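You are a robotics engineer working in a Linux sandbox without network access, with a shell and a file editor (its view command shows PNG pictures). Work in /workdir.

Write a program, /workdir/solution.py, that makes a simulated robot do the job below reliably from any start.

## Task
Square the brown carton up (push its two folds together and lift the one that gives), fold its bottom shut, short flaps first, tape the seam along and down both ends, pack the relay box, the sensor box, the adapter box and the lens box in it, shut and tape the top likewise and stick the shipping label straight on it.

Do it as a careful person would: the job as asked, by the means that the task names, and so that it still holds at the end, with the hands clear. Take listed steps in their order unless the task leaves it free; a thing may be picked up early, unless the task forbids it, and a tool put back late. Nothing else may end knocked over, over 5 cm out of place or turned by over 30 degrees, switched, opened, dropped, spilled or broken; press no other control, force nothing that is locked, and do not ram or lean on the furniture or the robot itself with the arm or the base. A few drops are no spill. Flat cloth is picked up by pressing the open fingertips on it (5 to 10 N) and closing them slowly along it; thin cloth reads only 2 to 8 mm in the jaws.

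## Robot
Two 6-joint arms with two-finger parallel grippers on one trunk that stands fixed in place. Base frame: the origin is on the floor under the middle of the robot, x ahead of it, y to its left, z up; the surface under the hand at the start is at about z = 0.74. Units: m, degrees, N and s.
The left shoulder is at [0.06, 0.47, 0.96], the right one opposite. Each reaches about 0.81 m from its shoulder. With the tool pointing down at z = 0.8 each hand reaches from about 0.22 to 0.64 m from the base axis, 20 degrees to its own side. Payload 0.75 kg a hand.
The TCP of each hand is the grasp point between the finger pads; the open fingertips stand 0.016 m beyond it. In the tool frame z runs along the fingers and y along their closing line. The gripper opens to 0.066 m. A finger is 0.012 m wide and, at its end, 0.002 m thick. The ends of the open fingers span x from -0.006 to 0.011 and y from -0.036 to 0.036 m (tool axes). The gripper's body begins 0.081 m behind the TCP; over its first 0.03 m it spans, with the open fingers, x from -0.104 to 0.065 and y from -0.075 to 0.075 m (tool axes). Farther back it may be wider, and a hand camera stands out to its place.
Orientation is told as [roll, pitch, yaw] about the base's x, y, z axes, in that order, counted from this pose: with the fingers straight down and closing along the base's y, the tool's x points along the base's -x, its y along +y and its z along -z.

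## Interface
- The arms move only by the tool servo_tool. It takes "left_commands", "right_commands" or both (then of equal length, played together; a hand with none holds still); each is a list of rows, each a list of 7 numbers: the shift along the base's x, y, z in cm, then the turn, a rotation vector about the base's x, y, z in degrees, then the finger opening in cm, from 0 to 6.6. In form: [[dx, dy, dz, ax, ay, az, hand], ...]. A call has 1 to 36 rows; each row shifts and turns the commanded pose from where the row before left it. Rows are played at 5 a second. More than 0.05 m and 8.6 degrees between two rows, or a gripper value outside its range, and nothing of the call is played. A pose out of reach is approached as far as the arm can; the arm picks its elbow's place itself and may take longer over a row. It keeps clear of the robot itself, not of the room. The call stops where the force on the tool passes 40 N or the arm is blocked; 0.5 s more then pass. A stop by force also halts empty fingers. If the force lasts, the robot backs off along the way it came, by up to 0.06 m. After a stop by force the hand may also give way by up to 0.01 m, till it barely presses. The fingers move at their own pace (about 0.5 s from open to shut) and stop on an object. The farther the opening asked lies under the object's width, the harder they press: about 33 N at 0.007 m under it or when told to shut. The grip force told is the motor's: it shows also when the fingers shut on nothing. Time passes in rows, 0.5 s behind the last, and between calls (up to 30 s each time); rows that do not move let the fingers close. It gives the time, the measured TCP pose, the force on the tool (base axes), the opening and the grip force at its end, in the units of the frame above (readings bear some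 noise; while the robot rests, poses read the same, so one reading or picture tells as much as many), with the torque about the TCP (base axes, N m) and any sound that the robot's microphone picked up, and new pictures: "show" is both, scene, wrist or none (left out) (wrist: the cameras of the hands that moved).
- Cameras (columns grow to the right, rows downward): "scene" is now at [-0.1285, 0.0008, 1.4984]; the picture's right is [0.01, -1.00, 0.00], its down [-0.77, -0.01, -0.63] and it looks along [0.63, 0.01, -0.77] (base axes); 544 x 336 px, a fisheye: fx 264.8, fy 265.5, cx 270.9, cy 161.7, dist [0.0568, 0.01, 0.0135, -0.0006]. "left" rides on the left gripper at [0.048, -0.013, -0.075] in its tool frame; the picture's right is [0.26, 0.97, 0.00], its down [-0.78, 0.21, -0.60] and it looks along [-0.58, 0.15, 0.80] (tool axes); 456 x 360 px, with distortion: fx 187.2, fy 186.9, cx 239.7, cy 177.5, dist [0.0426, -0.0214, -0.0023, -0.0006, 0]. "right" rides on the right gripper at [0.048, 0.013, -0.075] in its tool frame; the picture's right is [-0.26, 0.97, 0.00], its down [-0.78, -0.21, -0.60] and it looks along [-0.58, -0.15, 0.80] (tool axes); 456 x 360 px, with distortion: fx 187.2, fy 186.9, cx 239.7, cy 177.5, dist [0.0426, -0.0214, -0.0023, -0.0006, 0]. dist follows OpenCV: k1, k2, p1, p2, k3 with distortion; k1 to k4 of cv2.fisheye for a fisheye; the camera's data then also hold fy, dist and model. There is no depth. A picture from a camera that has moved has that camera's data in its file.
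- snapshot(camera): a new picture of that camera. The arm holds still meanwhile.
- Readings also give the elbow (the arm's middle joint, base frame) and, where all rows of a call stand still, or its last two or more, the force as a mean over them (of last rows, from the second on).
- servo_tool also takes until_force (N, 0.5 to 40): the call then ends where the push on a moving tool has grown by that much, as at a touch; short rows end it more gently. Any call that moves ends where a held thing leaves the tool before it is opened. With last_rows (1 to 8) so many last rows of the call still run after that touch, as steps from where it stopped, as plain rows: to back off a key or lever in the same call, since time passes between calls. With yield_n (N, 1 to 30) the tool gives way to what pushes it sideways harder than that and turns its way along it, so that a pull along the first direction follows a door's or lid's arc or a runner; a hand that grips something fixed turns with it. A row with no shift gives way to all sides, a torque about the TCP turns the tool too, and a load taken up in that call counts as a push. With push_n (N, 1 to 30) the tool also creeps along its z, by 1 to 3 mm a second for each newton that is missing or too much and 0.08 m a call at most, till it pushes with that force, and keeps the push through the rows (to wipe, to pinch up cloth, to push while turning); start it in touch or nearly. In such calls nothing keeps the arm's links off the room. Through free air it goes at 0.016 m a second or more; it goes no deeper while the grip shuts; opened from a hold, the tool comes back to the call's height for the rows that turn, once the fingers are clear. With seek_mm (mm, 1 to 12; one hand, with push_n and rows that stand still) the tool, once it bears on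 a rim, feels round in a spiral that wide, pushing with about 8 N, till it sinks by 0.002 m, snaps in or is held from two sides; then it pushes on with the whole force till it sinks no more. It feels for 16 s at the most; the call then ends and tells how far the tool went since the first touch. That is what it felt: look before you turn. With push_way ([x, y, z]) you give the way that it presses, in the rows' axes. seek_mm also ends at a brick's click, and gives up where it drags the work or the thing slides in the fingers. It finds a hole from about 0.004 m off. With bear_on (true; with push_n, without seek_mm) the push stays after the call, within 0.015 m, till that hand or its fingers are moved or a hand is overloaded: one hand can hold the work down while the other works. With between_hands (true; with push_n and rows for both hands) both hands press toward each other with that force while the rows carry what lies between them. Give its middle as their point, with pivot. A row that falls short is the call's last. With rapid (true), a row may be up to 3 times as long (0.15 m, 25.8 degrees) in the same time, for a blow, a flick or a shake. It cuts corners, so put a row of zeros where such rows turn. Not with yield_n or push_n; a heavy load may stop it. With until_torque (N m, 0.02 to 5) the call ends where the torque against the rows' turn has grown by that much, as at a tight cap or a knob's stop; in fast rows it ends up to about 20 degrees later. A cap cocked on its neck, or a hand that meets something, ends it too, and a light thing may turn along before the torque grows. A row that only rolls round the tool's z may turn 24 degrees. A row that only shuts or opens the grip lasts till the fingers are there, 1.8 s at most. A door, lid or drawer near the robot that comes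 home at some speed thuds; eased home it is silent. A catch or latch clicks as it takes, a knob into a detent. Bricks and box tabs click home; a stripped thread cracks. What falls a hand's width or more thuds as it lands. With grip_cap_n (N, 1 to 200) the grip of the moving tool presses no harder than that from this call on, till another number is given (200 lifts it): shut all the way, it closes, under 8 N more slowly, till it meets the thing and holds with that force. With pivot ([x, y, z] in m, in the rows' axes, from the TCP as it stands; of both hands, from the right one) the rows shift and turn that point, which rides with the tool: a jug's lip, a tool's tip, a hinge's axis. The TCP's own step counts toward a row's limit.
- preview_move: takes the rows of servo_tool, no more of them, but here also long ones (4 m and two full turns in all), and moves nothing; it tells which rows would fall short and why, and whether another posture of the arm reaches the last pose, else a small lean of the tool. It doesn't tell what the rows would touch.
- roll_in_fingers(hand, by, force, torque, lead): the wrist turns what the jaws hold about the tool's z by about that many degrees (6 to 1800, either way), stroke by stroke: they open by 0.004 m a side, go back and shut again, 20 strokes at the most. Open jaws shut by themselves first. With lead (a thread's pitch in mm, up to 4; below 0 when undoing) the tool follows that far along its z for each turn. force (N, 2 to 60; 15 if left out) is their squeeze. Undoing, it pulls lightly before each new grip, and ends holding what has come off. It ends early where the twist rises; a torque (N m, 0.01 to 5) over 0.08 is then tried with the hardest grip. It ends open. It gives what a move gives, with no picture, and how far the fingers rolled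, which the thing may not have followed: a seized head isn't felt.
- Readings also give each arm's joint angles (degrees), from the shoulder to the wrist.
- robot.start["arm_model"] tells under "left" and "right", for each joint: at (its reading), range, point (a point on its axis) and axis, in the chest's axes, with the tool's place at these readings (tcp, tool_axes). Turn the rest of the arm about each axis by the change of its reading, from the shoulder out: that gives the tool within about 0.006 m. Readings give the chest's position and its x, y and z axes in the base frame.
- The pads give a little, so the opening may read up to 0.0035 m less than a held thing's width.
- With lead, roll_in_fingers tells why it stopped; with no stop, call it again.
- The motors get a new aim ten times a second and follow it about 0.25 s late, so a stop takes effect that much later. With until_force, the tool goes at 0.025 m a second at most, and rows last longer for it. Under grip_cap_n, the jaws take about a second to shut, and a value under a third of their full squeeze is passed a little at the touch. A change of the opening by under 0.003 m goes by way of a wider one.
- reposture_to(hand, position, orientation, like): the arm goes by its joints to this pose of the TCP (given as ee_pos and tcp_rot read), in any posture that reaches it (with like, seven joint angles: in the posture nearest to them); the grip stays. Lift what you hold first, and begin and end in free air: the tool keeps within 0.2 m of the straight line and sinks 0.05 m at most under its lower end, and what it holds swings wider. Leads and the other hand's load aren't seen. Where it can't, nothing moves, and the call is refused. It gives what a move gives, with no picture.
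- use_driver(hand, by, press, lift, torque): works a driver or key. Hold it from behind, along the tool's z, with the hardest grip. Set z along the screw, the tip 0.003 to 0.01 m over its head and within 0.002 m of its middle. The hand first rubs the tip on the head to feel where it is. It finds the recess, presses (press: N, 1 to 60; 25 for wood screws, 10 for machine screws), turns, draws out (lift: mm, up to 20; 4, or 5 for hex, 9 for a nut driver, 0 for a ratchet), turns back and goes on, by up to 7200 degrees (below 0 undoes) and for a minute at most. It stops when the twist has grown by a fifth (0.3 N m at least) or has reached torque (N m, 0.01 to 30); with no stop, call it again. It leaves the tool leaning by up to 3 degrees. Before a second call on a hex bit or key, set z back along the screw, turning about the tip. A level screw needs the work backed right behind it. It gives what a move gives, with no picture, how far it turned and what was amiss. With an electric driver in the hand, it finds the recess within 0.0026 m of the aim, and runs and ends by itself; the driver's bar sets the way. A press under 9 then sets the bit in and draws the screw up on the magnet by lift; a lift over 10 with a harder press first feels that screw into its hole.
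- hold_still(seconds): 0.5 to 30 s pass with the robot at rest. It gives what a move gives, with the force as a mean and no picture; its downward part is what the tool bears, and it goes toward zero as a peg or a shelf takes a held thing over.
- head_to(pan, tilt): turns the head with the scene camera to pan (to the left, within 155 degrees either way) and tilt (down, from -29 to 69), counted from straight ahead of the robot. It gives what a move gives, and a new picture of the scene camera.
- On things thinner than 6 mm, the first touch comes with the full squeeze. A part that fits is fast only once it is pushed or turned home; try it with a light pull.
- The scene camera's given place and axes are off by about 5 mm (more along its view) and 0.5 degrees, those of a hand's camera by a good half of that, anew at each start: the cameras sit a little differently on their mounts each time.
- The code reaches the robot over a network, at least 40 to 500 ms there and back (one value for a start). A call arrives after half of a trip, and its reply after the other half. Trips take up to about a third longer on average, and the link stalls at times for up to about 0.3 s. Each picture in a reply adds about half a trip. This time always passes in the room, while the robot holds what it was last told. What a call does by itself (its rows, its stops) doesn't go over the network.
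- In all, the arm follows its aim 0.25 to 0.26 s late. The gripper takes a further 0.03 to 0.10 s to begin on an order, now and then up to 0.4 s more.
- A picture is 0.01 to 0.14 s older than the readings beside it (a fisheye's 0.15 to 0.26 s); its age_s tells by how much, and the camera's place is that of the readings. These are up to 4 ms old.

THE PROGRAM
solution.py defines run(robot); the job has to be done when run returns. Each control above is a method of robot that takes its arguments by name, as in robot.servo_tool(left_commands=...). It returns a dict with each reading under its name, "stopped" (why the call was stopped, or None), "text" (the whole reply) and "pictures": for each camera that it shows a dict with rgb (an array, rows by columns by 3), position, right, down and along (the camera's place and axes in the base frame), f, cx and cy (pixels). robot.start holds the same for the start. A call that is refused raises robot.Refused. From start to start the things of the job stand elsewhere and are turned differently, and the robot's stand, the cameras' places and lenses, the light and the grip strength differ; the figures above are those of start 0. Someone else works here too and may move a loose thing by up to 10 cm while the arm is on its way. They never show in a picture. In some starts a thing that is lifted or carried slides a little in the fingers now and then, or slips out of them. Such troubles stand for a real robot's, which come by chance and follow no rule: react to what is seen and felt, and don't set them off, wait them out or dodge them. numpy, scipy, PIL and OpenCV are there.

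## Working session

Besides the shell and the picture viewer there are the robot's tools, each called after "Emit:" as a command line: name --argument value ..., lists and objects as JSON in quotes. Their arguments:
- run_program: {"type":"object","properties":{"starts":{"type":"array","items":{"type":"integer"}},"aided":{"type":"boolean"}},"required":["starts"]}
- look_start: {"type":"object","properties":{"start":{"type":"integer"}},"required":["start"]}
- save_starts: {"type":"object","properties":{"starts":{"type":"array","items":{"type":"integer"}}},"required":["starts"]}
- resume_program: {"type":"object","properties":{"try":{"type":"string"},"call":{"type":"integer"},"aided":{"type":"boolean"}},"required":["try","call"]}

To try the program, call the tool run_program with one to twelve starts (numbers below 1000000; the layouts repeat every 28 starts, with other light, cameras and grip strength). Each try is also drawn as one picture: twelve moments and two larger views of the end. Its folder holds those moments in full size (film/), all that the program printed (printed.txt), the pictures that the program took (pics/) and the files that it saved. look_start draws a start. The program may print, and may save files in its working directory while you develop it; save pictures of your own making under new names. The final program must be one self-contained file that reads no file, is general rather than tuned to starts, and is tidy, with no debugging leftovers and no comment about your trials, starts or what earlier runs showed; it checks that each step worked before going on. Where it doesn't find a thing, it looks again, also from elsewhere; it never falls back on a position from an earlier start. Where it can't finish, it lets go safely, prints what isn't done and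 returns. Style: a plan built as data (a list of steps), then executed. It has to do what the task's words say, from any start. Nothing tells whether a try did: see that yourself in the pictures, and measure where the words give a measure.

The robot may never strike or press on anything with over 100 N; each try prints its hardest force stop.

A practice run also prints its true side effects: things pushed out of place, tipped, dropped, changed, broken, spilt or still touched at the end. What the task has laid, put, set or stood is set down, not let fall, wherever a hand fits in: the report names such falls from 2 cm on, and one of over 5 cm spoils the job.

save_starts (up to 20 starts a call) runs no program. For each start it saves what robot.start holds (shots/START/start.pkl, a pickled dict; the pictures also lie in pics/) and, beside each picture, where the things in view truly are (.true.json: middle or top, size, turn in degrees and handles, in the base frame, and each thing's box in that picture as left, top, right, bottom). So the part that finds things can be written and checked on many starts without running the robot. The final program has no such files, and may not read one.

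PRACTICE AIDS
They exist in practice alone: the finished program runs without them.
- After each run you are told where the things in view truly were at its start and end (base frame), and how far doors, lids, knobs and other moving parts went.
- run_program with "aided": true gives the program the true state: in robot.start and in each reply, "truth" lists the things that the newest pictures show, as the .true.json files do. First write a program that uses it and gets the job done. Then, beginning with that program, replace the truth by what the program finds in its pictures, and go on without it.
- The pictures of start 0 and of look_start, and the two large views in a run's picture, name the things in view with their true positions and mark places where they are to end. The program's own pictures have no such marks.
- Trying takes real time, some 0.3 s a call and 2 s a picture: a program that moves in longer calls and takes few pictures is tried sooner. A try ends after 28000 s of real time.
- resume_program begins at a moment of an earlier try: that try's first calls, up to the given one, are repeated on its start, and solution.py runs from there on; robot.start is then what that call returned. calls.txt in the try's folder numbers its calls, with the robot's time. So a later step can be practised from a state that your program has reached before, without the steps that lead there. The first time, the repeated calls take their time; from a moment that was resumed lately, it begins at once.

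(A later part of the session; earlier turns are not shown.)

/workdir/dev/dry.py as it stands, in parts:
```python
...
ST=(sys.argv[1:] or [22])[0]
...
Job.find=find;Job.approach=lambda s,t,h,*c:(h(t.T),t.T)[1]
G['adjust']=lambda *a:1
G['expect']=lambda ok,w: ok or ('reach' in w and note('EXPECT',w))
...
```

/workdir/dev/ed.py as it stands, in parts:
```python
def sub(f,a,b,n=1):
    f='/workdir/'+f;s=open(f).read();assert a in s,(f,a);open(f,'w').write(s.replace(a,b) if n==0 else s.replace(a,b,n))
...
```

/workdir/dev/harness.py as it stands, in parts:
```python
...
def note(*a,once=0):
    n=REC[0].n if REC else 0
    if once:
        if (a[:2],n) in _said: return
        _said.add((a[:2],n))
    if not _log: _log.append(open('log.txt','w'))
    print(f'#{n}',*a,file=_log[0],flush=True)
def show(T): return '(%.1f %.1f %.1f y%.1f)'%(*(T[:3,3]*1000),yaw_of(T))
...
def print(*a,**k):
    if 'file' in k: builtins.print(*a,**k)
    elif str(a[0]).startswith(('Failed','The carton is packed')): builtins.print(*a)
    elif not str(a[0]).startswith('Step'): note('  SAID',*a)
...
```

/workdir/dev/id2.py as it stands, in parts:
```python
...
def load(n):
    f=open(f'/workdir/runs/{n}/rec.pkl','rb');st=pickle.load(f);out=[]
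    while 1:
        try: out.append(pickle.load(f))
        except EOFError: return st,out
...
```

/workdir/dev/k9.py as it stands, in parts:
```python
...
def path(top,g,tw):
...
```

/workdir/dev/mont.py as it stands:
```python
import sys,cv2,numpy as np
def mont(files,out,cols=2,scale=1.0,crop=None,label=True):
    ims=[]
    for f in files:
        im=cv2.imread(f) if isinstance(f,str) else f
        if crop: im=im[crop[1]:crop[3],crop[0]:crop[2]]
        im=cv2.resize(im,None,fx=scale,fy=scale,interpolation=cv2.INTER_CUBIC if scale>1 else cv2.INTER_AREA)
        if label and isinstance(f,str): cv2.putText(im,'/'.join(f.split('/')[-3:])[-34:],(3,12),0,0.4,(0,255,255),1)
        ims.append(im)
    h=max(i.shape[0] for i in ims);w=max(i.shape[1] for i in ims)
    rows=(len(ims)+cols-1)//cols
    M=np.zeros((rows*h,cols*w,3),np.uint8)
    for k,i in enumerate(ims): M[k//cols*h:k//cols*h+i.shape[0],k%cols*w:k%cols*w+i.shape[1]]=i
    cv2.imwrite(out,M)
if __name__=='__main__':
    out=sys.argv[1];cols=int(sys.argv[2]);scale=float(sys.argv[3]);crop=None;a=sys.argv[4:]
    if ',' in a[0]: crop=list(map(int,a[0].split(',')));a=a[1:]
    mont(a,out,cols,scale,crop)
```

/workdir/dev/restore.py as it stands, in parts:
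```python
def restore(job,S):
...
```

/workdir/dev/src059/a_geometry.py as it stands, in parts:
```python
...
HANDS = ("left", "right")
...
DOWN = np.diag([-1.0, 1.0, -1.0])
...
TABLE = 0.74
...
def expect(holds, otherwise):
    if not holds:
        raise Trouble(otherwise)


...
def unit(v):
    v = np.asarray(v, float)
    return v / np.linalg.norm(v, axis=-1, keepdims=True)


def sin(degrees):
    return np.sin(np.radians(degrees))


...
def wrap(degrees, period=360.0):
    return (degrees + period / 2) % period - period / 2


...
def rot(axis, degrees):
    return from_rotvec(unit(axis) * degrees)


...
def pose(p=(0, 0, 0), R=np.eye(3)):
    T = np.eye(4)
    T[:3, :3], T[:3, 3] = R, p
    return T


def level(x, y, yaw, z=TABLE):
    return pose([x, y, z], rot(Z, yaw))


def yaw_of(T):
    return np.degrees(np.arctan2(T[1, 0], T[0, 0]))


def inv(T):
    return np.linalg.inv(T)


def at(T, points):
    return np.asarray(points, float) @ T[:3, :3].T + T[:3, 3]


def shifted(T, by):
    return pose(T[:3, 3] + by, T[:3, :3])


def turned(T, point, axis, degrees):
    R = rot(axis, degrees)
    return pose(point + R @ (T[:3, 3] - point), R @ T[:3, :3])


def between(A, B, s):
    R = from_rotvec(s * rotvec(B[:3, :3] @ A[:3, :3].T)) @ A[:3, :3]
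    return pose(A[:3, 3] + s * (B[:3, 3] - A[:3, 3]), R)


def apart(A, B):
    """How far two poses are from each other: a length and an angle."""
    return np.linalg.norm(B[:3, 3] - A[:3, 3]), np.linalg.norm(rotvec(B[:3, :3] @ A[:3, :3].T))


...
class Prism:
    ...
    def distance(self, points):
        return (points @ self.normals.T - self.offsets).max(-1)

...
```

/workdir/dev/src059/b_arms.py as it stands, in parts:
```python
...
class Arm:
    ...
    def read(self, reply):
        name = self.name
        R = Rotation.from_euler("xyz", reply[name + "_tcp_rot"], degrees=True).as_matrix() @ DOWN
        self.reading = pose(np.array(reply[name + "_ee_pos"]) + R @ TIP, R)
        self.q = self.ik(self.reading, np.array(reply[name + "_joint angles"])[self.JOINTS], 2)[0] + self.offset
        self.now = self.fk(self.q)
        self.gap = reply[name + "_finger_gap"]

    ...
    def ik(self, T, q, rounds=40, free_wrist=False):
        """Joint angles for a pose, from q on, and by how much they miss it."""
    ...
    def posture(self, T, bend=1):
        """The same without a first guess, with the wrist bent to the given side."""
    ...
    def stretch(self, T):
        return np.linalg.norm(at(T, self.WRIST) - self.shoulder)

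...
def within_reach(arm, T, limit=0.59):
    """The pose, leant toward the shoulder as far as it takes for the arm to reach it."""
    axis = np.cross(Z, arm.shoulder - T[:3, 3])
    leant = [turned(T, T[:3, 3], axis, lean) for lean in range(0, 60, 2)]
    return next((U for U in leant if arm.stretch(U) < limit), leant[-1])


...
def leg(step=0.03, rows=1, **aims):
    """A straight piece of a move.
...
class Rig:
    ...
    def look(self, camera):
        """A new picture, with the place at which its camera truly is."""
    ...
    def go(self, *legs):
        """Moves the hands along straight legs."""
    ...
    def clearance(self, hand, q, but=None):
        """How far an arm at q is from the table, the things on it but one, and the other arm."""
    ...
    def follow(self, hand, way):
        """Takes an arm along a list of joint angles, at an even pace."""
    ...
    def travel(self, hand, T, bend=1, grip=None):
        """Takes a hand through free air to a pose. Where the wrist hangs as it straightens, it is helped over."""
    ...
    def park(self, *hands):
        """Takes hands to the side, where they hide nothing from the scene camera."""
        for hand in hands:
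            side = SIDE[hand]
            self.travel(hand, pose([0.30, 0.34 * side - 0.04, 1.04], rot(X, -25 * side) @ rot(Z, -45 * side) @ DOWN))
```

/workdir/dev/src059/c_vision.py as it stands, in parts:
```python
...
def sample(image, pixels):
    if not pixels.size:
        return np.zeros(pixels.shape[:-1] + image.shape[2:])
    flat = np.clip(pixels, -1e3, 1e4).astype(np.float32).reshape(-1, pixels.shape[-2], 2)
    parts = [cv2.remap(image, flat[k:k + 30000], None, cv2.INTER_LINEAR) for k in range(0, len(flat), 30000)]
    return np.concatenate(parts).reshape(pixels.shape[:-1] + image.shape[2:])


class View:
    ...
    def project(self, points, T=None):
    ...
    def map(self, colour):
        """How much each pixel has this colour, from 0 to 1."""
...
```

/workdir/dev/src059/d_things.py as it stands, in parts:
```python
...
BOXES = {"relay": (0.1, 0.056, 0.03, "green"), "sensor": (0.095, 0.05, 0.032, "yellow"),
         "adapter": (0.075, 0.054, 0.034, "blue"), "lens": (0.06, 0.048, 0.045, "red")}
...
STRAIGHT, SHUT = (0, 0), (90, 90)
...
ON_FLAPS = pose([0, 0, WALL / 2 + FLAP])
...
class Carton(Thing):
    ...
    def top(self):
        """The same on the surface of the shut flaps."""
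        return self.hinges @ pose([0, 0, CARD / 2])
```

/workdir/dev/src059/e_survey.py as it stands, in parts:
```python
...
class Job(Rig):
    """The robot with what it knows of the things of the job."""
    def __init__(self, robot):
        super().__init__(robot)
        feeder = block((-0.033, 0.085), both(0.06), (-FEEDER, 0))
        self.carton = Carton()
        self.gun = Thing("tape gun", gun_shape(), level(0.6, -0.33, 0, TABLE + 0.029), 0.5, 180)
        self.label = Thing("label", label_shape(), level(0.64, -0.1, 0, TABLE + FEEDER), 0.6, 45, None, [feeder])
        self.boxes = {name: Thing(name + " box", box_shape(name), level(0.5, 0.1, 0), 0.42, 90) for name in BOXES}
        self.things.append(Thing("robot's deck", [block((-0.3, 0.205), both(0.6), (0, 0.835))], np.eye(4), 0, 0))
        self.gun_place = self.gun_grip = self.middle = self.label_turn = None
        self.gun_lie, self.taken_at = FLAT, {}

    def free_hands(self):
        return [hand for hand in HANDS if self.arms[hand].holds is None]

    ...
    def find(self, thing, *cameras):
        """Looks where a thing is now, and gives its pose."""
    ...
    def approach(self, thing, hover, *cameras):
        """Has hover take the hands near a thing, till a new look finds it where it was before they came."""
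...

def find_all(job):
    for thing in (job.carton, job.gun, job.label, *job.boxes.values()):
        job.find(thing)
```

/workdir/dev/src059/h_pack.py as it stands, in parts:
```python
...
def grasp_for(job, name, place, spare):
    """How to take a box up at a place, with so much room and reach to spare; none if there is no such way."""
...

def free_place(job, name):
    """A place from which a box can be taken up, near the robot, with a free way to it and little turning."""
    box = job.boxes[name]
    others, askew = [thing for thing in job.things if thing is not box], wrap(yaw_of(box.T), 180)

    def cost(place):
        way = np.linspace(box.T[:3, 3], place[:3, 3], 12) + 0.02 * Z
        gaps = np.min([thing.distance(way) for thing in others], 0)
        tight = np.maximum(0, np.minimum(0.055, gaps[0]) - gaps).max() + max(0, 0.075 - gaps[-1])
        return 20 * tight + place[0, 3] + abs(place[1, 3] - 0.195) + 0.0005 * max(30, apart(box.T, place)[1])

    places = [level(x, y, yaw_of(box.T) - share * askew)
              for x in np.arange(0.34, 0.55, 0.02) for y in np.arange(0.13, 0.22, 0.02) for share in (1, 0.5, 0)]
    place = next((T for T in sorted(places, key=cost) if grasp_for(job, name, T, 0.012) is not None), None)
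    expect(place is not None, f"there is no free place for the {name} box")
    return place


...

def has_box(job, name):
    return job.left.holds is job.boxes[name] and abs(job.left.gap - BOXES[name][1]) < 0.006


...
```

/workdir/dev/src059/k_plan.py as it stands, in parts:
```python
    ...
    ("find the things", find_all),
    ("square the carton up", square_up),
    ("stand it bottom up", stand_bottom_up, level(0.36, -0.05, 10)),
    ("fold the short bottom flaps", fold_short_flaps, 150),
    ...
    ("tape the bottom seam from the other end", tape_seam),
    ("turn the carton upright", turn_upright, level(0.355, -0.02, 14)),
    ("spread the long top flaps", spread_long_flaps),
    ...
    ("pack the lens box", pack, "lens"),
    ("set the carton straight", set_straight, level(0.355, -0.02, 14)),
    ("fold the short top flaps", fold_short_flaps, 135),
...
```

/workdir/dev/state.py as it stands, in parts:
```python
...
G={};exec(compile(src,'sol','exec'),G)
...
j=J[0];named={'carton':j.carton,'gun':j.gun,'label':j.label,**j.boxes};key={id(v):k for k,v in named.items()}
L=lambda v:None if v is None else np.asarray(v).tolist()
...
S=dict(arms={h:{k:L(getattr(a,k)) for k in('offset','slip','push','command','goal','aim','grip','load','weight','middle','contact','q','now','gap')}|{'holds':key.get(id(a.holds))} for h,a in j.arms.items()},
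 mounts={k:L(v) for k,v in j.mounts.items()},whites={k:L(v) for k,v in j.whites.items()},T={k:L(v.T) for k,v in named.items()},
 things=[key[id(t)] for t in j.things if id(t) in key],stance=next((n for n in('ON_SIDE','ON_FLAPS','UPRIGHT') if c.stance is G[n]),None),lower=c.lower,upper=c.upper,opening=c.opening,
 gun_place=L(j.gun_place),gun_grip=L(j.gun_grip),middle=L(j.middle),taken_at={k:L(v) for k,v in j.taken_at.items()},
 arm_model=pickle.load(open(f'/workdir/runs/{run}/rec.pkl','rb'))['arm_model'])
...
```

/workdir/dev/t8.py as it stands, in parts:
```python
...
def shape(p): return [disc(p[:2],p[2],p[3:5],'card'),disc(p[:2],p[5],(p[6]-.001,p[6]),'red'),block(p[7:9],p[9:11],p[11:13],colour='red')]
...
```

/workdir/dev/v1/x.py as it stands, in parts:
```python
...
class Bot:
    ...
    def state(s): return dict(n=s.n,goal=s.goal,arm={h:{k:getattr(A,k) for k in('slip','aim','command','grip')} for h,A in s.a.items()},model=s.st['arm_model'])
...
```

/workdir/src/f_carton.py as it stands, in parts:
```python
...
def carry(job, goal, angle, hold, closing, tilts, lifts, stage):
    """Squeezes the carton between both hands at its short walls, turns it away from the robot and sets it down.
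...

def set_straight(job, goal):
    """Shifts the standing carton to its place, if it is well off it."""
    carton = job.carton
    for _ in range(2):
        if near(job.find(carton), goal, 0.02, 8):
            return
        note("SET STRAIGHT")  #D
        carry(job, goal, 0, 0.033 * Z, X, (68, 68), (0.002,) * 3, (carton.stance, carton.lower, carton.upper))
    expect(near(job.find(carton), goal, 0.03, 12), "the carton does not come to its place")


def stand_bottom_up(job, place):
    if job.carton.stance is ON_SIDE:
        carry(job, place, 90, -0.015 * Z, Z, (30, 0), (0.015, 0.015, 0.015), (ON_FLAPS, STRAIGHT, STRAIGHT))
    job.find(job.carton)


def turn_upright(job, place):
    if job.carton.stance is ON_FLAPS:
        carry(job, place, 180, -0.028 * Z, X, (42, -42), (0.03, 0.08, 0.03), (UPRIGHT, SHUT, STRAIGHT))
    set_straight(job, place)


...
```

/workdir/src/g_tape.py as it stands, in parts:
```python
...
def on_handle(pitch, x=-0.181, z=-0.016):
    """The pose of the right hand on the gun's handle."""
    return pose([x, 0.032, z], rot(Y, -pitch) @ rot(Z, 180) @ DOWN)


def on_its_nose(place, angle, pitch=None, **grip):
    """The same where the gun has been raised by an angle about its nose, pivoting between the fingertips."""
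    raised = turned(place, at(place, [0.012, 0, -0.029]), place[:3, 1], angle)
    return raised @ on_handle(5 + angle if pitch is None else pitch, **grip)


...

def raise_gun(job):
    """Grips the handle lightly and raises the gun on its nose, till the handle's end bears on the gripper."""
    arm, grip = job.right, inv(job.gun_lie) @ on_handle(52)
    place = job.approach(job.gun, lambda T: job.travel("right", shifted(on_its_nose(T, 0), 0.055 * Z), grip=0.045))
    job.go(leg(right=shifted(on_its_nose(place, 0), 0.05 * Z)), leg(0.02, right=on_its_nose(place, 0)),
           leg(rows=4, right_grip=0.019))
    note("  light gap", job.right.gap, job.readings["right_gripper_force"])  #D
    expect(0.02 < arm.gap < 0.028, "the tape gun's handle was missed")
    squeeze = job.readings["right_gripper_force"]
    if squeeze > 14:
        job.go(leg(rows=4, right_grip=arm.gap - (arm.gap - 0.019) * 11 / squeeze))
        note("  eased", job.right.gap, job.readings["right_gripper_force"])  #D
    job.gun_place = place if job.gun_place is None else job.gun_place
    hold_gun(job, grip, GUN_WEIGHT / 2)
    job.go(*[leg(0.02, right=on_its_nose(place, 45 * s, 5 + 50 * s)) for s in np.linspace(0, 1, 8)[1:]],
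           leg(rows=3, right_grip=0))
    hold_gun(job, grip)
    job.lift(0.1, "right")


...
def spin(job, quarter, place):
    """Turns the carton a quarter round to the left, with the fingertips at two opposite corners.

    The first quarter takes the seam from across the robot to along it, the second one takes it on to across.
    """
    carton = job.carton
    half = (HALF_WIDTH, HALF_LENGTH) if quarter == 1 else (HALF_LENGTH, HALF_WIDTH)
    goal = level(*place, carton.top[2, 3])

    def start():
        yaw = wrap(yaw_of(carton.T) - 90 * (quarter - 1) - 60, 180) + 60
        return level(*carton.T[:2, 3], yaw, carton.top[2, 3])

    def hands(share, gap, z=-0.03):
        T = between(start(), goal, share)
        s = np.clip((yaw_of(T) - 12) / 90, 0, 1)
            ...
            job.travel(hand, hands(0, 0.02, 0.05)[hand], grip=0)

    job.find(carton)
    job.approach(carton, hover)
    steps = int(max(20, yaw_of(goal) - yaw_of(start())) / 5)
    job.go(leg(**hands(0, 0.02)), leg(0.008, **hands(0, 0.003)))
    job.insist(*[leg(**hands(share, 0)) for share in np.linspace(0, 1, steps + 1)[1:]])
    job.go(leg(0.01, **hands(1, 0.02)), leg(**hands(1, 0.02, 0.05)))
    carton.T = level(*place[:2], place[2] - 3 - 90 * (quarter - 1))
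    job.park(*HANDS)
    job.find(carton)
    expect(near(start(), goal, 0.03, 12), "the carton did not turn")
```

```bash
cd /workdir && cat dev/ed.py && python3 - <<'E'
import sys;sys.path.insert(0,'dev')
from ed import *
f='src/e_survey.py'
sub(f,'''        self.gun_place = self.gun_grip = self.middle = self.label_turn = None
''','''        self.edge = self.gun_place = self.gun_grip = self.middle = self.label_turn = None
''')
sub(f,'''    def free_hands(self):
''','''    def place(self, x, y, yaw, z=TABLE):
        """A place for the carton. It moves with the table, as far as the arms can follow."""
        aside = self.edge - np.clip(self.edge, 0.28, 0.31)
        return level(x, y + np.clip(aside, -0.02, 0.04), yaw, z)

    def free_hands(self):
''')
sub(f,'''def find_all(job):
''','''def left_edge(view):
    """How far the table reaches to the left."""
    ys = np.arange(0, 0.45, 0.002)
    spots = np.array([[(x, y, TABLE) for x in np.arange(0.265, 0.42, 0.005)] for y in ys])
    bare = np.percentile(sample(view.map("light"), view.project(spots)), 90, axis=1)
    return ys[np.argmax(np.cumsum(bare - 0.15))]


def find_all(job):
    job.edge = left_edge(job.look("scene"))
    note("edge", job.edge)  #D
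    expect(job.edge > 0.1, "the table's edge is not to be seen")
''')
f='src/f_carton.py'
sub(f,'''def set_straight(job, goal):
    """Shifts the standing carton to its place, if it is well off it."""
    carton = job.carton
''','''def set_straight(job, place):
    """Shifts the standing carton to its place, if it is well off it."""
    carton, goal = job.carton, job.place(*place)
''')
sub(f,'''        carry(job, place, 90, -0.015 * Z, Z, (30, 0), (0.015, 0.015, 0.015), (ON_FLAPS, STRAIGHT, STRAIGHT))''',
'''        carry(job, job.place(*place), 90, -0.015 * Z, Z, (30, 0), (0.015,) * 3, (ON_FLAPS, STRAIGHT, STRAIGHT))''')
sub(f,'carry(job, place, 180,','carry(job, job.place(*place), 180,')
f='src/g_tape.py'
sub(f,'goal = level(*place, carton.top[2, 3])','goal = job.place(*place, carton.top[2, 3])')
sub(f,'carton.T = level(*place[:2], place[2] - 3 - 90 * (quarter - 1))','carton.T = job.place(*place[:2], place[2] - 3 - 90 * (quarter - 1))')
f='src/k_plan.py'
sub(f,'stand_bottom_up, level(0.36, -0.05, 10))','stand_bottom_up, (0.36, -0.05, 10))')
sub(f,'turn_upright, level(0.355, -0.02, 14))','turn_upright, (0.355, -0.02, 14))')
sub(f,'set_straight, level(0.355, -0.02, 14))','set_straight, (0.355, -0.02, 14))')
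sub(f,'''    ("square the carton up", square_up),
''','''    ("make room for the carton", make_room),
    ("square the carton up", square_up),
''')
f='src/h_pack.py'
s=open(f).read()
a=s.index('def free_place(');b=s.index('def has_box(')
s=s[:a]+'''def tightness(job, box, place):
    """By how much a box would come too near to other things on its way to a place, and there."""
    way = np.linspace(box.T[:3, 3], place[:3, 3], 12) + 0.02 * Z
    gaps = np.min([thing.distance(way) for thing in job.things if thing is not box], 0)
    return np.maximum(0, np.minimum(0.055, gaps[0]) - gaps).max() + max(0, 0.075 - gaps[-1])


def free_place(job, name):
    """A place from which a box can be taken up, near the robot, with a free way to it and little turning."""
    box = job.boxes[name]
    askew, outmost = wrap(yaw_of(box.T), 180), min(0.21, job.edge - 0.03)

    def cost(place):
        turn = max(30, apart(box.T, place)[1])
        return 20 * tightness(job, box, place) + place[0, 3] + abs(place[1, 3] - 0.195) + 0.0005 * turn

    places = [level(x, outmost - inward, yaw_of(box.T) - share * askew)
              for x in np.arange(0.34, 0.55, 0.02) for inward in np.arange(0, 0.09, 0.02) for share in (1, 0.5, 0)]
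    place = next((T for T in sorted(places, key=cost) if grasp_for(job, name, T, 0.012) is not None), None)
    expect(place is not None, f"there is no free place for the {name} box")
    return place


def stands_well(job, box, T, spare=0.0):
    """Whether a box at T leaves the carton room to turn, and the left hand can get at it."""
    corners = at(inv(job.place(0.36, -0.01, 0)) @ T, box.shape[0].corners)
    room = np.linalg.norm(corners * [0.85, 1, 0], axis=1).min() - 0.14
    return min(room, 0.715 - np.linalg.norm((T[:3, 3] - job.left.shoulder)[:2])) > spare


def waiting_place(job, name):
    """The nearest free place where a box stands well."""
    box = job.boxes[name]
    places = [level(x, y, yaw_of(box.T))
              for x in np.arange(0.31, 0.62, 0.01) for y in np.arange(job.edge - 0.03, 0, -0.01)]
    places = [T for T in places if stands_well(job, box, T, 0.02)]
    expect(places, f"there is no free place for the {name} box")
    return min(places, key=lambda T: 5 * tightness(job, box, T) + apart(box.T, T)[0])


def stroke(job, name, goal, roll, leans):
    """The poses in which the fingertips, side by side on a box and a little behind its middle, draw it to a goal."""
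    start = job.boxes[name].T
    back = 0.005 * unit(start[:3, 3] - goal[:3, 3] + 1e-6 * X)
    return [shifted(between(start, goal, share), back)
            @ pose((BOXES[name][2] + 0.005 * abs(sin(lean))) * Z, rot(Z, roll) @ rot(Y, lean) @ DOWN)
            for share, lean in zip(np.linspace(0, 1, len(leans)), leans)]


def best_stroke(job, hand, name, goal):
    """The roll and the leans of a hand that leave its arm most room on such a stroke; none if it cannot make it.

    The pads bear only up to a lean of 45 degrees.
    """
    arm, box, ways = job.arms[hand], job.boxes[name], []

    def room(end, roll, lean):
        T = shifted(stroke(job, name, goal, roll, (lean, lean))[end], 0.02 * Z)
        if arm.stretch(T) > 0.6:
            return -1, lean
        q, miss = arm.posture(T)
        if miss > 0.001 or abs(q[5]) > 160:
            return -1, lean
        strain = 0.0002 * abs(lean) + max(0, arm.stretch(T) - 0.575)
        return min(0.04, job.clearance(hand, q, box)) - strain, lean

    def can_follow(way):
        poses = stroke(job, name, goal, *way)
        q = arm.posture(poses[0])[0]
        for T in poses:
            q, miss = arm.ik(T, q)
            if miss > 0.001 or job.clearance(hand, q, box) < 0.005:
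                return False
        return True

    for roll in range(0, 360, 30):
        rooms, leans = zip(*[max(room(end, roll, lean) for lean in range(-40, 41, 8)) for end in (0, 1)])
        ways.append((min(rooms), roll, np.linspace(*leans, 9)))
    note("  ways", hand, show(goal), [(round(float(w[0]), 3), w[1], int(w[2][0]), int(w[2][-1])) for w in sorted(ways, reverse=True) if w[0] > 0 and can_follow(w[1:])][:3])  #D
    ways = [way for least, *way in sorted(ways, reverse=True) if least > 0]
    return next(filter(can_follow, ways), ways[0]) if ways else None


def draw(job, name, choose_place):
    """Draws a box under the fingertips to another place."""
    box, goal, way = job.boxes[name], None, None
    hand = "left" if best_stroke(job, "left", name, choose_place(job, name)) else "right"
    arm = job.arms[hand]

    def hover(_):
        nonlocal goal, way
        goal = choose_place(job, name)
        way = best_stroke(job, hand, name, goal)
        expect(way, f"the {name} box is out of reach")
        first = stroke(job, name, goal, *way)[0]
        job.travel(hand, within_reach(arm, shifted(first, 0.08 * Z)), grip=0.028)
        job.go(leg(**{hand: within_reach(arm, shifted(first, 0.035 * Z), 0.6)}))

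    def over(T, up, force=0, **more):
        return leg(**{hand: shifted(T, up * Z), hand + "_push": -force * Z}, **more)

    job.approach(box, hover, "scene", hand)
    poses = stroke(job, name, goal, *way)
    note("  draw", hand, show(box.T), show(goal))  #D
    job.go(over(poses[0], 0.015), over(poses[0], 0, 6, rows=4), *[over(T, 0, 6, step=0.015) for T in poses[1:]],
           over(poses[-1], 0.004, rows=3), over(poses[-1], 0.08))
    box.T = goal
    job.find(box, "scene", hand)


def make_room(job):
    """Draws the boxes that do not stand well to places where they do."""
    for name, box in job.boxes.items():
        for _ in range(2):
            if not stands_well(job, box, box.T):
                draw(job, name, waiting_place)
                job.park(*HANDS)
        expect(stands_well(job, box, box.T, -0.015), f"the {name} box does not slide")


def bring_in_reach(job, name):
    """Draws a box near till it can be taken up, and gives the grasp for that."""
    box = job.boxes[name]
    for _ in range(3):
        if grasp_for(job, name, box.T, 0.003) is None:
            draw(job, name, free_place)
    grasp = grasp_for(job, name, box.T, 0.003)
    expect(grasp is not None, f"the {name} box cannot be brought within reach")
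    return grasp


def clear_the_way(job, name):
    """Draws a box near at once, so that it is not in the way of another."""
    job.find(job.boxes[name])
    for _ in range(3):
        if apart(job.boxes[name].T, free_place(job, name))[0] > 0.045:
            draw(job, name, free_place)


'''+s[b:]
open(f,'w').write(s)
sub('dev/dry.py',"G['adjust']=lambda *a:1","G['adjust']=lambda *a:1;G['left_edge']=lambda v:.195 if int(ST)==12 else .292")
E
grep -n "draw\b" dev/harness.py dev/restore.py dev/state.py; cat dev/state.py dev/restore.py dev/resume.py; sh dev/make.sh && timeout 550 python3 dev/dry.py 12 2>&1 | cut -c1-170 | tail -90
```

```text
def sub(f,a,b,n=1):
    f='/workdir/'+f;s=open(f).read();assert a in s,(f,a);open(f,'w').write(s.replace(a,b) if n==0 else s.replace(a,b,n))
def cut(f,a,b,new):
    """replaces from the start of a up to the start of b"""
    f='/workdir/'+f;s=open(f).read();i=s.index(a);j=s.index(b,i+1) if b else len(s);open(f,'w').write(s[:i]+new+s[j:])
"""state.py RUN_startS CALL: replays a record up to a call and saves the job's state (plain data) to /workdir/dev/st/"""
import os,sys,pickle,numpy as np
run,N=sys.argv[1],int(sys.argv[2])
f=open(f'/workdir/runs/{run}/rec.pkl','rb');src=open(f'/workdir/runs/{run}/solution.py').read()
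os.makedirs('/tmp/rp'+run,exist_ok=True);os.makedirs('/workdir/dev/st',exist_ok=True);os.chdir('/tmp/rp'+run)
G={};exec(compile(src,'sol','exec'),G)
class Done(BaseException): pass
class Fake:
    Refused=KeyError;n=0
    def __init__(s): s.start=pickle.load(f)
    def __getattr__(s,name):
        def call(**kw):
            Fake.n+=1
            if Fake.n>N: raise Done
            n,k,r=pickle.load(f);assert n==name,(Fake.n,n,name);return r
        return call
J=[];i0=G['Job'].__init__
def init(s,r): i0(s,r);J.append(s)
G['Job'].__init__=init
try: G['run'](Fake())
except Done: pass
j=J[0];named={'carton':j.carton,'gun':j.gun,'label':j.label,**j.boxes};key={id(v):k for k,v in named.items()}
L=lambda v:None if v is None else np.asarray(v).tolist()
c=j.carton
S=dict(arms={h:{k:L(getattr(a,k)) for k in('offset','slip','push','command','goal','aim','grip','load','weight','middle','contact','q','now','gap')}|{'holds':key.get(id(a.holds))} for h,a in j.arms.items()},
 mounts={k:L(v) for k,v in j.mounts.items()},whites={k:L(v) for k,v in j.whites.items()},T={k:L(v.T) for k,v in named.items()},
 things=[key[id(t)] for t in j.things if id(t) in key],stance=next((n for n in('ON_SIDE','ON_FLAPS','UPRIGHT') if c.stance is G[n]),None),lower=c.lower,upper=c.upper,opening=c.opening,
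 gun_place=L(j.gun_place),gun_grip=L(j.gun_grip),middle=L(j.middle),taken_at={k:L(v) for k,v in j.taken_at.items()},
 arm_model=pickle.load(open(f'/workdir/runs/{run}/rec.pkl','rb'))['arm_model'])
open(f'/workdir/dev/st/{run}_{N}.py','w').write('STATE='+repr(S).replace('np.float64','float').replace('np.int64','int')+'\n')
def restore(job,S):
    A=lambda v:None if v is None else (np.array(v) if isinstance(v,list) else v)
    named={'carton':job.carton,'gun':job.gun,'label':job.label,**job.boxes}
    for h,d in S['arms'].items():
        for k,v in d.items(): setattr(job.arms[h],k,named.get(v) if k=='holds' else A(v))
        job.arms[h].load=job.arms[h].load.reshape(-1,4)
    job.mounts={k:A(v) for k,v in S['mounts'].items()};job.whites={k:A(v) for k,v in S['whites'].items()}
    for k,v in S['T'].items(): named[k].T=A(v)
    job.things+=[named[k] for k in S['things']]
    if S['stance']: job.carton.become(globals()[S['stance']],S['lower'],S['upper'])
    job.carton.opening=S['opening'];job.gun_place=A(S['gun_place']);job.gun_grip=A(S['gun_grip']);job.middle=S['middle'];job.taken_at={k:A(v) for k,v in S['taken_at'].items()}
_init=Job.__init__
def _resumed(s,robot):
    robot.start=dict(robot.start,arm_model=STATE['arm_model']);robot.start.setdefault('chest position',[0,0,.96]);_init(s,robot);restore(s,STATE)
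Job.__init__=_resumed
PLAN=PLAN[[p[0] for p in PLAN].index(FIRST):[p[0] for p in PLAN].index(LAST)+1]
#69 IK right 0.0028 [   9.   20.  112.   -1.   42. -174.]
#70   light gap 0.019 0.0
#70 IK right 0.0022 [   9.   26.  113.   -1.   36. -174.]
#71 IK right 0.0051 [   9.   18.   93.   -1.   59. -174.]
#83 IK travel right 0.0071 [   8.   18.   75.   -0.   81. -174.]
#84 IK right 0.0023 [   8.   19.   79.   -0.   77. -174.]
#85 IK right 0.006 [   9.   21.   94.   -0.   60. -174.]
#86 IK right 0.0023 [   9.   23.  114.   -1.   38. -174.]
#89 == turn the carton a quarter round t=281 01:08:35
#90 route right 0 -15 0.009 [0.079 0.044]
#96 == turn it another quarter t=300 01:08:35
#103 == tape the bottom seam from the other end t=321 01:08:35
#103 IK travel right 0.0029 [   9.   20.  112.   -1.   43. -174.]
#104 IK right 0.0028 [   9.   20.  112.   -1.   42. -174.]
#105   light gap 0.019 0.0
#105 IK right 0.0022 [   9.   26.  113.   -1.   36. -174.]
#106 IK right 0.0051 [   9.   18.   93.   -1.   59. -174.]
#120 IK travel right 0.0071 [   8.   18.   75.   -0.   81. -174.]
#121 IK right 0.0023 [   8.   19.   79.   -0.   77. -174.]
#122 IK right 0.006 [   9.   21.   94.   -0.   60. -174.]
#123 IK right 0.0023 [   9.   23.  114.   -1.   38. -174.]
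#126 == turn the carton upright t=392 01:08:36
#133 == spread the long top flaps t=418 01:08:37
#139 == pack the relay box t=438 01:08:37
#139   ways left (460.0 165.0 740.0 y0.0) [(0.029, 120, 40, 32), (0.023, 300, -40, -32), (0.02, 90, 40, 32)]
#139   ways left (460.0 165.0 740.0 y0.0) [(0.029, 120, 40, 32), (0.023, 300, -40, -32), (0.02, 90, 40, 32)]
#141   draw left (464.0 136.0 740.0 y-4.0) (460.0 165.0 740.0 y0.0)
#142 route left 0 -15 0.016 [0.043 0.038]
#146 route left 8 -15 0.006 [0.033 0.028]
#150   packed (0.0 0.0 0.0 y-0.0) 1 None
#150 == pack the sensor box t=471 01:08:41
#150 route left 0 -30 0.003 [0.054 0.019]
#154 route left 8 0 0.009 [0.062 0.031]
#158   packed (0.0 0.0 0.0 y-0.0) 1 None
#158 == draw the lens box near t=494 01:08:42
#158   ways left (340.0 165.0 740.0 y-0.0) [(0.032, 270, -40, -24), (0.032, 90, 40, 16), (0.031, 60, 40, 16)]
#158   ways left (340.0 165.0 740.0 y-0.0) [(0.032, 270, -40, -24), (0.032, 90, 40, 16), (0.031, 60, 40, 16)]
#158 route left 0 -15 0.004 [0.051 0.052]
#160   draw left (568.0 128.0 740.0 y20.0) (340.0 165.0 740.0 y-0.0)
#161 == pack the adapter box t=508 01:08:44
#161   ways left (480.0 165.0 740.0 y-63.0) [(0.023, 180, 40, 32), (0.023, 0, -40, -16)]
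#161   ways left (480.0 165.0 740.0 y-63.0) [(0.023, 180, 40, 32), (0.023, 0, -40, -16)]
#161 route left 0 -15 0.014 [0.074 0.036]
#163   draw left (590.0 25.0 740.0 y-63.0) (480.0 165.0 740.0 y-63.0)
#168 route left 8 0 0.003 [0.042 0.023]
#172   packed (0.0 0.0 0.0 y-0.0) 1 None
#172 == pack the lens box t=543 01:08:47
#172 route left 0 -30 0.004 [0.047 0.032]
#180   packed (0.0 0.0 0.0 y-0.0) 1 None
#180 == set the carton straight t=564 01:08:47
#180 == fold the short top flaps t=564 01:08:47
#180 route left 0 -30 0.003 [0.065 0.023]
#185 == fold the long top flaps t=585 01:08:47
#185 route left 0 -15 0.002 [0.043 0.047]
#195   steady [0.     0.0087]
#197 == tape the top seam from one end t=626 01:08:48
#197 IK travel right 0.0029 [   9.   20.  112.   -1.   43. -174.]
#198 IK right 0.0028 [   9.   20.  112.   -1.   42. -174.]
#199   light gap 0.019 0.0
#199 IK right 0.0022 [   9.   26.  113.   -1.   36. -174.]
#200 IK right 0.0051 [   9.   18.   93.   -1.   59. -174.]
#212 IK travel right 0.0071 [   8.   18.   75.   -0.   81. -174.]
#213 IK right 0.0023 [   8.   19.   79.   -0.   77. -174.]
#214 IK right 0.006 [   9.   21.   94.   -0.   60. -174.]
#215 IK right 0.0023 [   9.   23.  114.   -1.   38. -174.]
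#218 == turn the carton a quarter round t=693 01:08:49
#219 route right 0 -15 0.01 [0.066 0.044]
#225 == turn it another quarter t=712 01:08:49
#232 == tape the top seam from the other end t=733 01:08:49
#232 IK travel right 0.0029 [   9.   20.  112.   -1.   43. -174.]
#233 IK right 0.0028 [   9.   20.  112.   -1.   42. -174.]
#234   light gap 0.019 0.0
#234 IK right 0.0022 [   9.   26.  113.   -1.   36. -174.]
#235 IK right 0.0051 [   9.   18.   93.   -1.   59. -174.]
#237 route right 8 0 0.036 [0.073 0.058]
#249 IK travel right 0.0071 [   8.   18.   75.   -0.   81. -174.]
#250 IK right 0.0023 [   8.   19.   79.   -0.   77. -174.]
#251 IK right 0.006 [   9.   21.   94.   -0.   60. -174.]
#252 IK right 0.0023 [   9.   23.  114.   -1.   38. -174.]
#255 == make room for the label t=805 01:08:51
#258 == take the label t=816 01:08:51
#258   label way (20, 15) 0.01
#259   label way (20, 15) 0.01
#262   left behind 1 1 0
#262 == stick the label on t=826 01:08:53
#265 label (298.5 82.6 896.0 y107.0) 1 twist 0.0 None None
#270 == look at the label t=851 01:08:53
#271 label on (0.0 0.0 0.0 y0.0) 1
#271 == clear the hands t=857 01:08:53
#272 END t=858 01:08:53
```

```bash
cd /workdir && python3 - <<'E'
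import sys;sys.path.insert(0,'dev')
from ed import *
f='src/g_tape.py'
sub(f,'''def raise_gun(job):
    """Grips the handle lightly and raises the gun on its nose, till the handle's end bears on the gripper."""
    arm, grip = job.right, inv(job.gun_lie) @ on_handle(52)
    place = job.approach(job.gun, lambda T: job.travel("right", shifted(on_its_nose(T, 0), 0.055 * Z), grip=0.045))
''','''def within_roll(arm, T):
    """The gun's pose, turned about its handle as far as it takes for the wrist to come round to it."""
    places = [turned(T, at(T, on_handle(0)[:3, 3]), Z, angle) for angle in range(0, -16, -3)]
    return next((U for U in places if max(arm.posture(on_its_nose(U, angle))[1] for angle in (0, 47)) < 0.001), T)


def raise_gun(job):
    """Grips the handle lightly and raises the gun on its nose, till the handle's end bears on the gripper."""
    def hover(T):
        job.travel("right", shifted(on_its_nose(within_roll(arm, T), 0), 0.055 * Z), grip=0.045)

    arm, grip = job.right, inv(job.gun_lie) @ on_handle(52)
    place = within_roll(arm, job.approach(job.gun, hover))
''')
sub('dev/state.py',"middle=L(j.middle),","middle=L(j.middle),edge=L(getattr(j,'edge',.292)),")
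sub('dev/restore.py',"job.middle=S['middle'];","job.middle=S['middle'];job.edge=S.get('edge',.292);")
E
sh dev/make.sh && timeout 550 python3 dev/dry.py 12 2>&1 | cut -c1-170 | grep -v "==\|light gap" | head -40;  for s in 0 1 2 3 4 5 6 7 8 9 10 11 13 14 15 16 17; do echo $s; done | xargs -P2 -I{} sh -c 'python3 dev/dry.py {} > /tmp/dry_{}.txt 2>&1'; for s in 0 1 2 3 4 5 6 7 8 9 10 11 13 14 15 16 17; do echo $s $(grep -c IK /tmp/dry_$s.txt) $(grep -c "  draw " /tmp/dry_$s.txt) $(grep -A1 "make room for the carton" /tmp/dry_$s.txt | tail -1 | cut -c1-40) $(tail -1 /tmp/dry_$s.txt); done
```

```text
/workdir/solution.py:371: UserWarning: Gimbal lock detected. Setting third angle to zero since it is not possible to uniquely determine all angles.
  reply = self.take(self.robot.servo_tool(**commands))
The carton is packed, taped and labelled.
#5 IK travel left 0.0067 [ 78.  68.   4. -35. 103.  -6.]
#15 edge 0.195
#15   ways left (310.0 165.0 740.0 y-1.0) [(0.04, 330, 0, 0), (0.04, 300, 0, 0), (0.04, 270, 0, 0)]
#15   ways left (310.0 165.0 740.0 y-1.0) [(0.04, 330, 0, 0), (0.04, 300, 0, 0), (0.04, 270, 0, 0)]
#17   draw left (312.0 78.0 740.0 y-1.0) (310.0 165.0 740.0 y-1.0)
#20   ways left (590.0 25.0 740.0 y-63.0) []
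#20   ways right (590.0 25.0 740.0 y-63.0) []
#22   draw right (636.0 -66.0 740.0 y-63.0) (590.0 25.0 740.0 y-63.0)
#22 IK right 0.0044 [ 46.  68.  34. -19.  40.  30.]
#41   93: 
#45   lean 0
#46 route right 0 -15 0.007 [0.042 0.029]
#51 route left 0 -15 0.003 [0.047 0.023]
#52 route right 0 -15 0.003 [0.047 0.023]
#56 route left 8 0 0.002 [0.043 0.059]
#66   steady [0.     0.0045]
#90 route right 0 -15 0.009 [0.079 0.044]
#139   ways left (460.0 165.0 740.0 y0.0) [(0.029, 120, 40, 32), (0.023, 300, -40, -32), (0.02, 90, 40, 32)]
#139   ways left (460.0 165.0 740.0 y0.0) [(0.029, 120, 40, 32), (0.023, 300, -40, -32), (0.02, 90, 40, 32)]
#141   draw left (464.0 136.0 740.0 y-4.0) (460.0 165.0 740.0 y0.0)
#142 route left 0 -15 0.016 [0.043 0.038]
#146 route left 8 -15 0.006 [0.033 0.028]
#150   packed (0.0 0.0 0.0 y-0.0) 1 None
#150 route left 0 -30 0.003 [0.054 0.019]
#154 route left 8 0 0.009 [0.062 0.031]
#158   packed (0.0 0.0 0.0 y-0.0) 1 None
#158   ways left (340.0 165.0 740.0 y-0.0) [(0.032, 270, -40, -24), (0.032, 90, 40, 16), (0.031, 60, 40, 16)]
#158   ways left (340.0 165.0 740.0 y-0.0) [(0.032, 270, -40, -24), (0.032, 90, 40, 16), (0.031, 60, 40, 16)]
#158 route left 0 -15 0.004 [0.051 0.052]
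#160   draw left (568.0 128.0 740.0 y20.0) (340.0 165.0 740.0 y-0.0)
#161   ways left (480.0 165.0 740.0 y-63.0) [(0.023, 180, 40, 32), (0.023, 0, -40, -16)]
#161   ways left (480.0 165.0 740.0 y-63.0) [(0.023, 180, 40, 32), (0.023, 0, -40, -16)]
#161 route left 0 -15 0.014 [0.074 0.036]
#163   draw left (590.0 25.0 740.0 y-63.0) (480.0 165.0 740.0 y-63.0)
#168 route left 8 0 0.003 [0.042 0.023]
#172   packed (0.0 0.0 0.0 y-0.0) 1 None
#172 route left 0 -30 0.004 [0.047 0.032]
0 0 2 #20 == square the carton up t=81 01:10:0 #264 END t=831 01:10:19
1 0 2 #20 == square the carton up t=81 01:10:0 #266 END t=848 01:10:19
2 0 2 #20 == square the carton up t=81 01:10:2 #270 END t=845 01:10:36
3 0 2 #20 == square the carton up t=81 01:10:2 #264 END t=830 01:10:35
4 0 2 #20 == square the carton up t=82 01:10:3 #264 END t=838 01:10:49
5 0 2 #20 == square the carton up t=81 01:10:3 #264 END t=829 01:10:56
6 0 2 #20 == square the carton up t=81 01:10:5 #261 END t=822 01:11:06
7 0 2 #20 == square the carton up t=81 01:10:5 #261 END t=827 01:11:11
8 0 2 #20 == square the carton up t=81 01:11:0 #261 END t=824 01:11:21
9 0 1 #20 == square the carton up t=81 01:11:1 #261 END t=824 01:11:26
10 0 2 #21 == square the carton up t=82 01:11:2 #262 END t=823 01:11:37
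11 0 2 #20 == square the carton up t=81 01:11:2 #264 END t=840 01:11:44
13 0 2 #20 == square the carton up t=81 01:11:3 #264 END t=836 01:11:55
14 0 2 #20 == square the carton up t=81 01:11:4 #261 END t=829 01:12:02
15 0 2 #21 == square the carton up t=82 01:11:5 #271 END t=856 01:12:12
16 0 2 #20 == square the carton up t=81 01:12:0 #261 END t=828 01:12:20
17 0 2 #20 == square the carton up t=81 01:12:1 #261 END t=825 01:12:28
```

```bash
cd /workdir && cat > /tmp/t5.py <<'E'
import sys;sys.path.insert(0,'/workdir/dev')
from lib import *
class P: pass
p=P();p.start=pickle.load(open('/workdir/shots/12/start.pkl','rb'))
job=Job(p);job.edge=.195
job.carton.T=level(.385,-.096,35)@pose([0,-.075,0]);job.label.T=level(.654,-.202,7,.815);job.gun.T=level(.496,-.387,4,.769)@pose([.1415,-.0495,0])
for n,T in dict(relay=(.464,.136,-4),sensor=(.31,.165,0),adapter=(.636,-.066,-63),lens=(.568,.128,20)).items(): job.boxes[n].T=level(*T)
job.things+=[job.carton,job.label,job.gun,*job.boxes.values()]
job.left.aim=job.left.posture(pose([.3,.3,1.04],DOWN))[0]
for g in [(.59,.025,-63),(.58,.02,-63),(.57,.01,-63),(.575,.005,-90)]:
    goal=level(*g);w=best_stroke(job,'right','adapter',goal);arm=job.right
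    P_=stroke(job,'adapter',goal,*w);q=arm.posture(P_[0])[0];o=[]
    for T in P_:
        q,m=arm.ik(T,q);o.append((round(m,4),round(job.clearance('right',q,job.boxes['adapter']),3),round(arm.stretch(T),3)))
    print(g,w[0],w[1][[0,-1]],np.array(o)[[0,4,8]].tolist(),np.hypot(g[0]-.06,g[1]-.47))
E
python3 /tmp/t5.py
```

```text
  ways right (590.0 25.0 740.0 y-63.0) []
(0.59, 0.025, -63) 90 [-40. -40.] [[0.0, 0.023, 0.566], [0.0, 0.023, 0.577], [0.0044, 0.039, 0.592]] 0.6920440737409721
  ways right (580.0 20.0 740.0 y-63.0) [(0.021, 90, -40, -40)]
(0.58, 0.02, -63) 90 [-40. -40.] [[0.0, 0.023, 0.566], [0.0, 0.023, 0.572], [0.0, 0.035, 0.582]] 0.6876772498781678
  ways right (570.0 10.0 740.0 y-63.0) [(0.022, 90, -40, -40)]
(0.57, 0.01, -63) 90 [-40. -40.] [[0.0, 0.023, 0.567], [0.0, 0.023, 0.565], [0.0, 0.035, 0.568]] 0.686804193347711
  ways right (575.0 5.0 740.0 y-90.0) []Traceback (most recent call last):
  File "/tmp/t5.py", line 12, in <module>
    P_=stroke(job,'adapter',goal,*w);q=arm.posture(P_[0])[0];o=[]
TypeError: Value after * must be an iterable, not NoneType
```

```bash
cd /workdir && python3 - <<'E'
import sys;sys.path.insert(0,'dev')
from ed import *
f='src/h_pack.py'
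sub(f,"return min(room, 0.715 - np.linalg.norm((T[:3, 3] - job.left.shoulder)[:2])) > spare","return room > spare and np.linalg.norm((T[:3, 3] - job.left.shoulder)[:2]) < 0.715 - 2 * spare")
sub(f,"stands_well(job, box, T, 0.02)]","stands_well(job, box, T, 0.012)]")
sub(f,"stands_well(job, box, box.T, -0.015)","stands_well(job, box, box.T, -0.008)")
sub(f,"over(poses[-1], 0.004, rows=3), over(poses[-1], 0.08))","over(poses[-1], 0.004, rows=3), over(within_reach(arm, poses[-1]), 0.08))")
E
sh dev/make.sh && timeout 550 python3 dev/dry.py 12 2>&1 | cut -c1-170 | grep "IK\|draw\|END\|EXP"
```

```text
#5 IK travel left 0.0067 [ 78.  68.   4. -35. 103.  -6.]
#17   draw left (312.0 78.0 740.0 y-1.0) (310.0 165.0 740.0 y-1.0)
#22   draw right (636.0 -66.0 740.0 y-63.0) (580.0 15.0 740.0 y-63.0)
#141   draw left (464.0 136.0 740.0 y-4.0) (460.0 165.0 740.0 y0.0)
#158 == draw the lens box near t=493 01:13:19
#160   draw left (568.0 128.0 740.0 y20.0) (340.0 165.0 740.0 y-0.0)
#163   draw left (580.0 15.0 740.0 y-63.0) (480.0 165.0 740.0 y-63.0)
#272 END t=856 01:13:28
```

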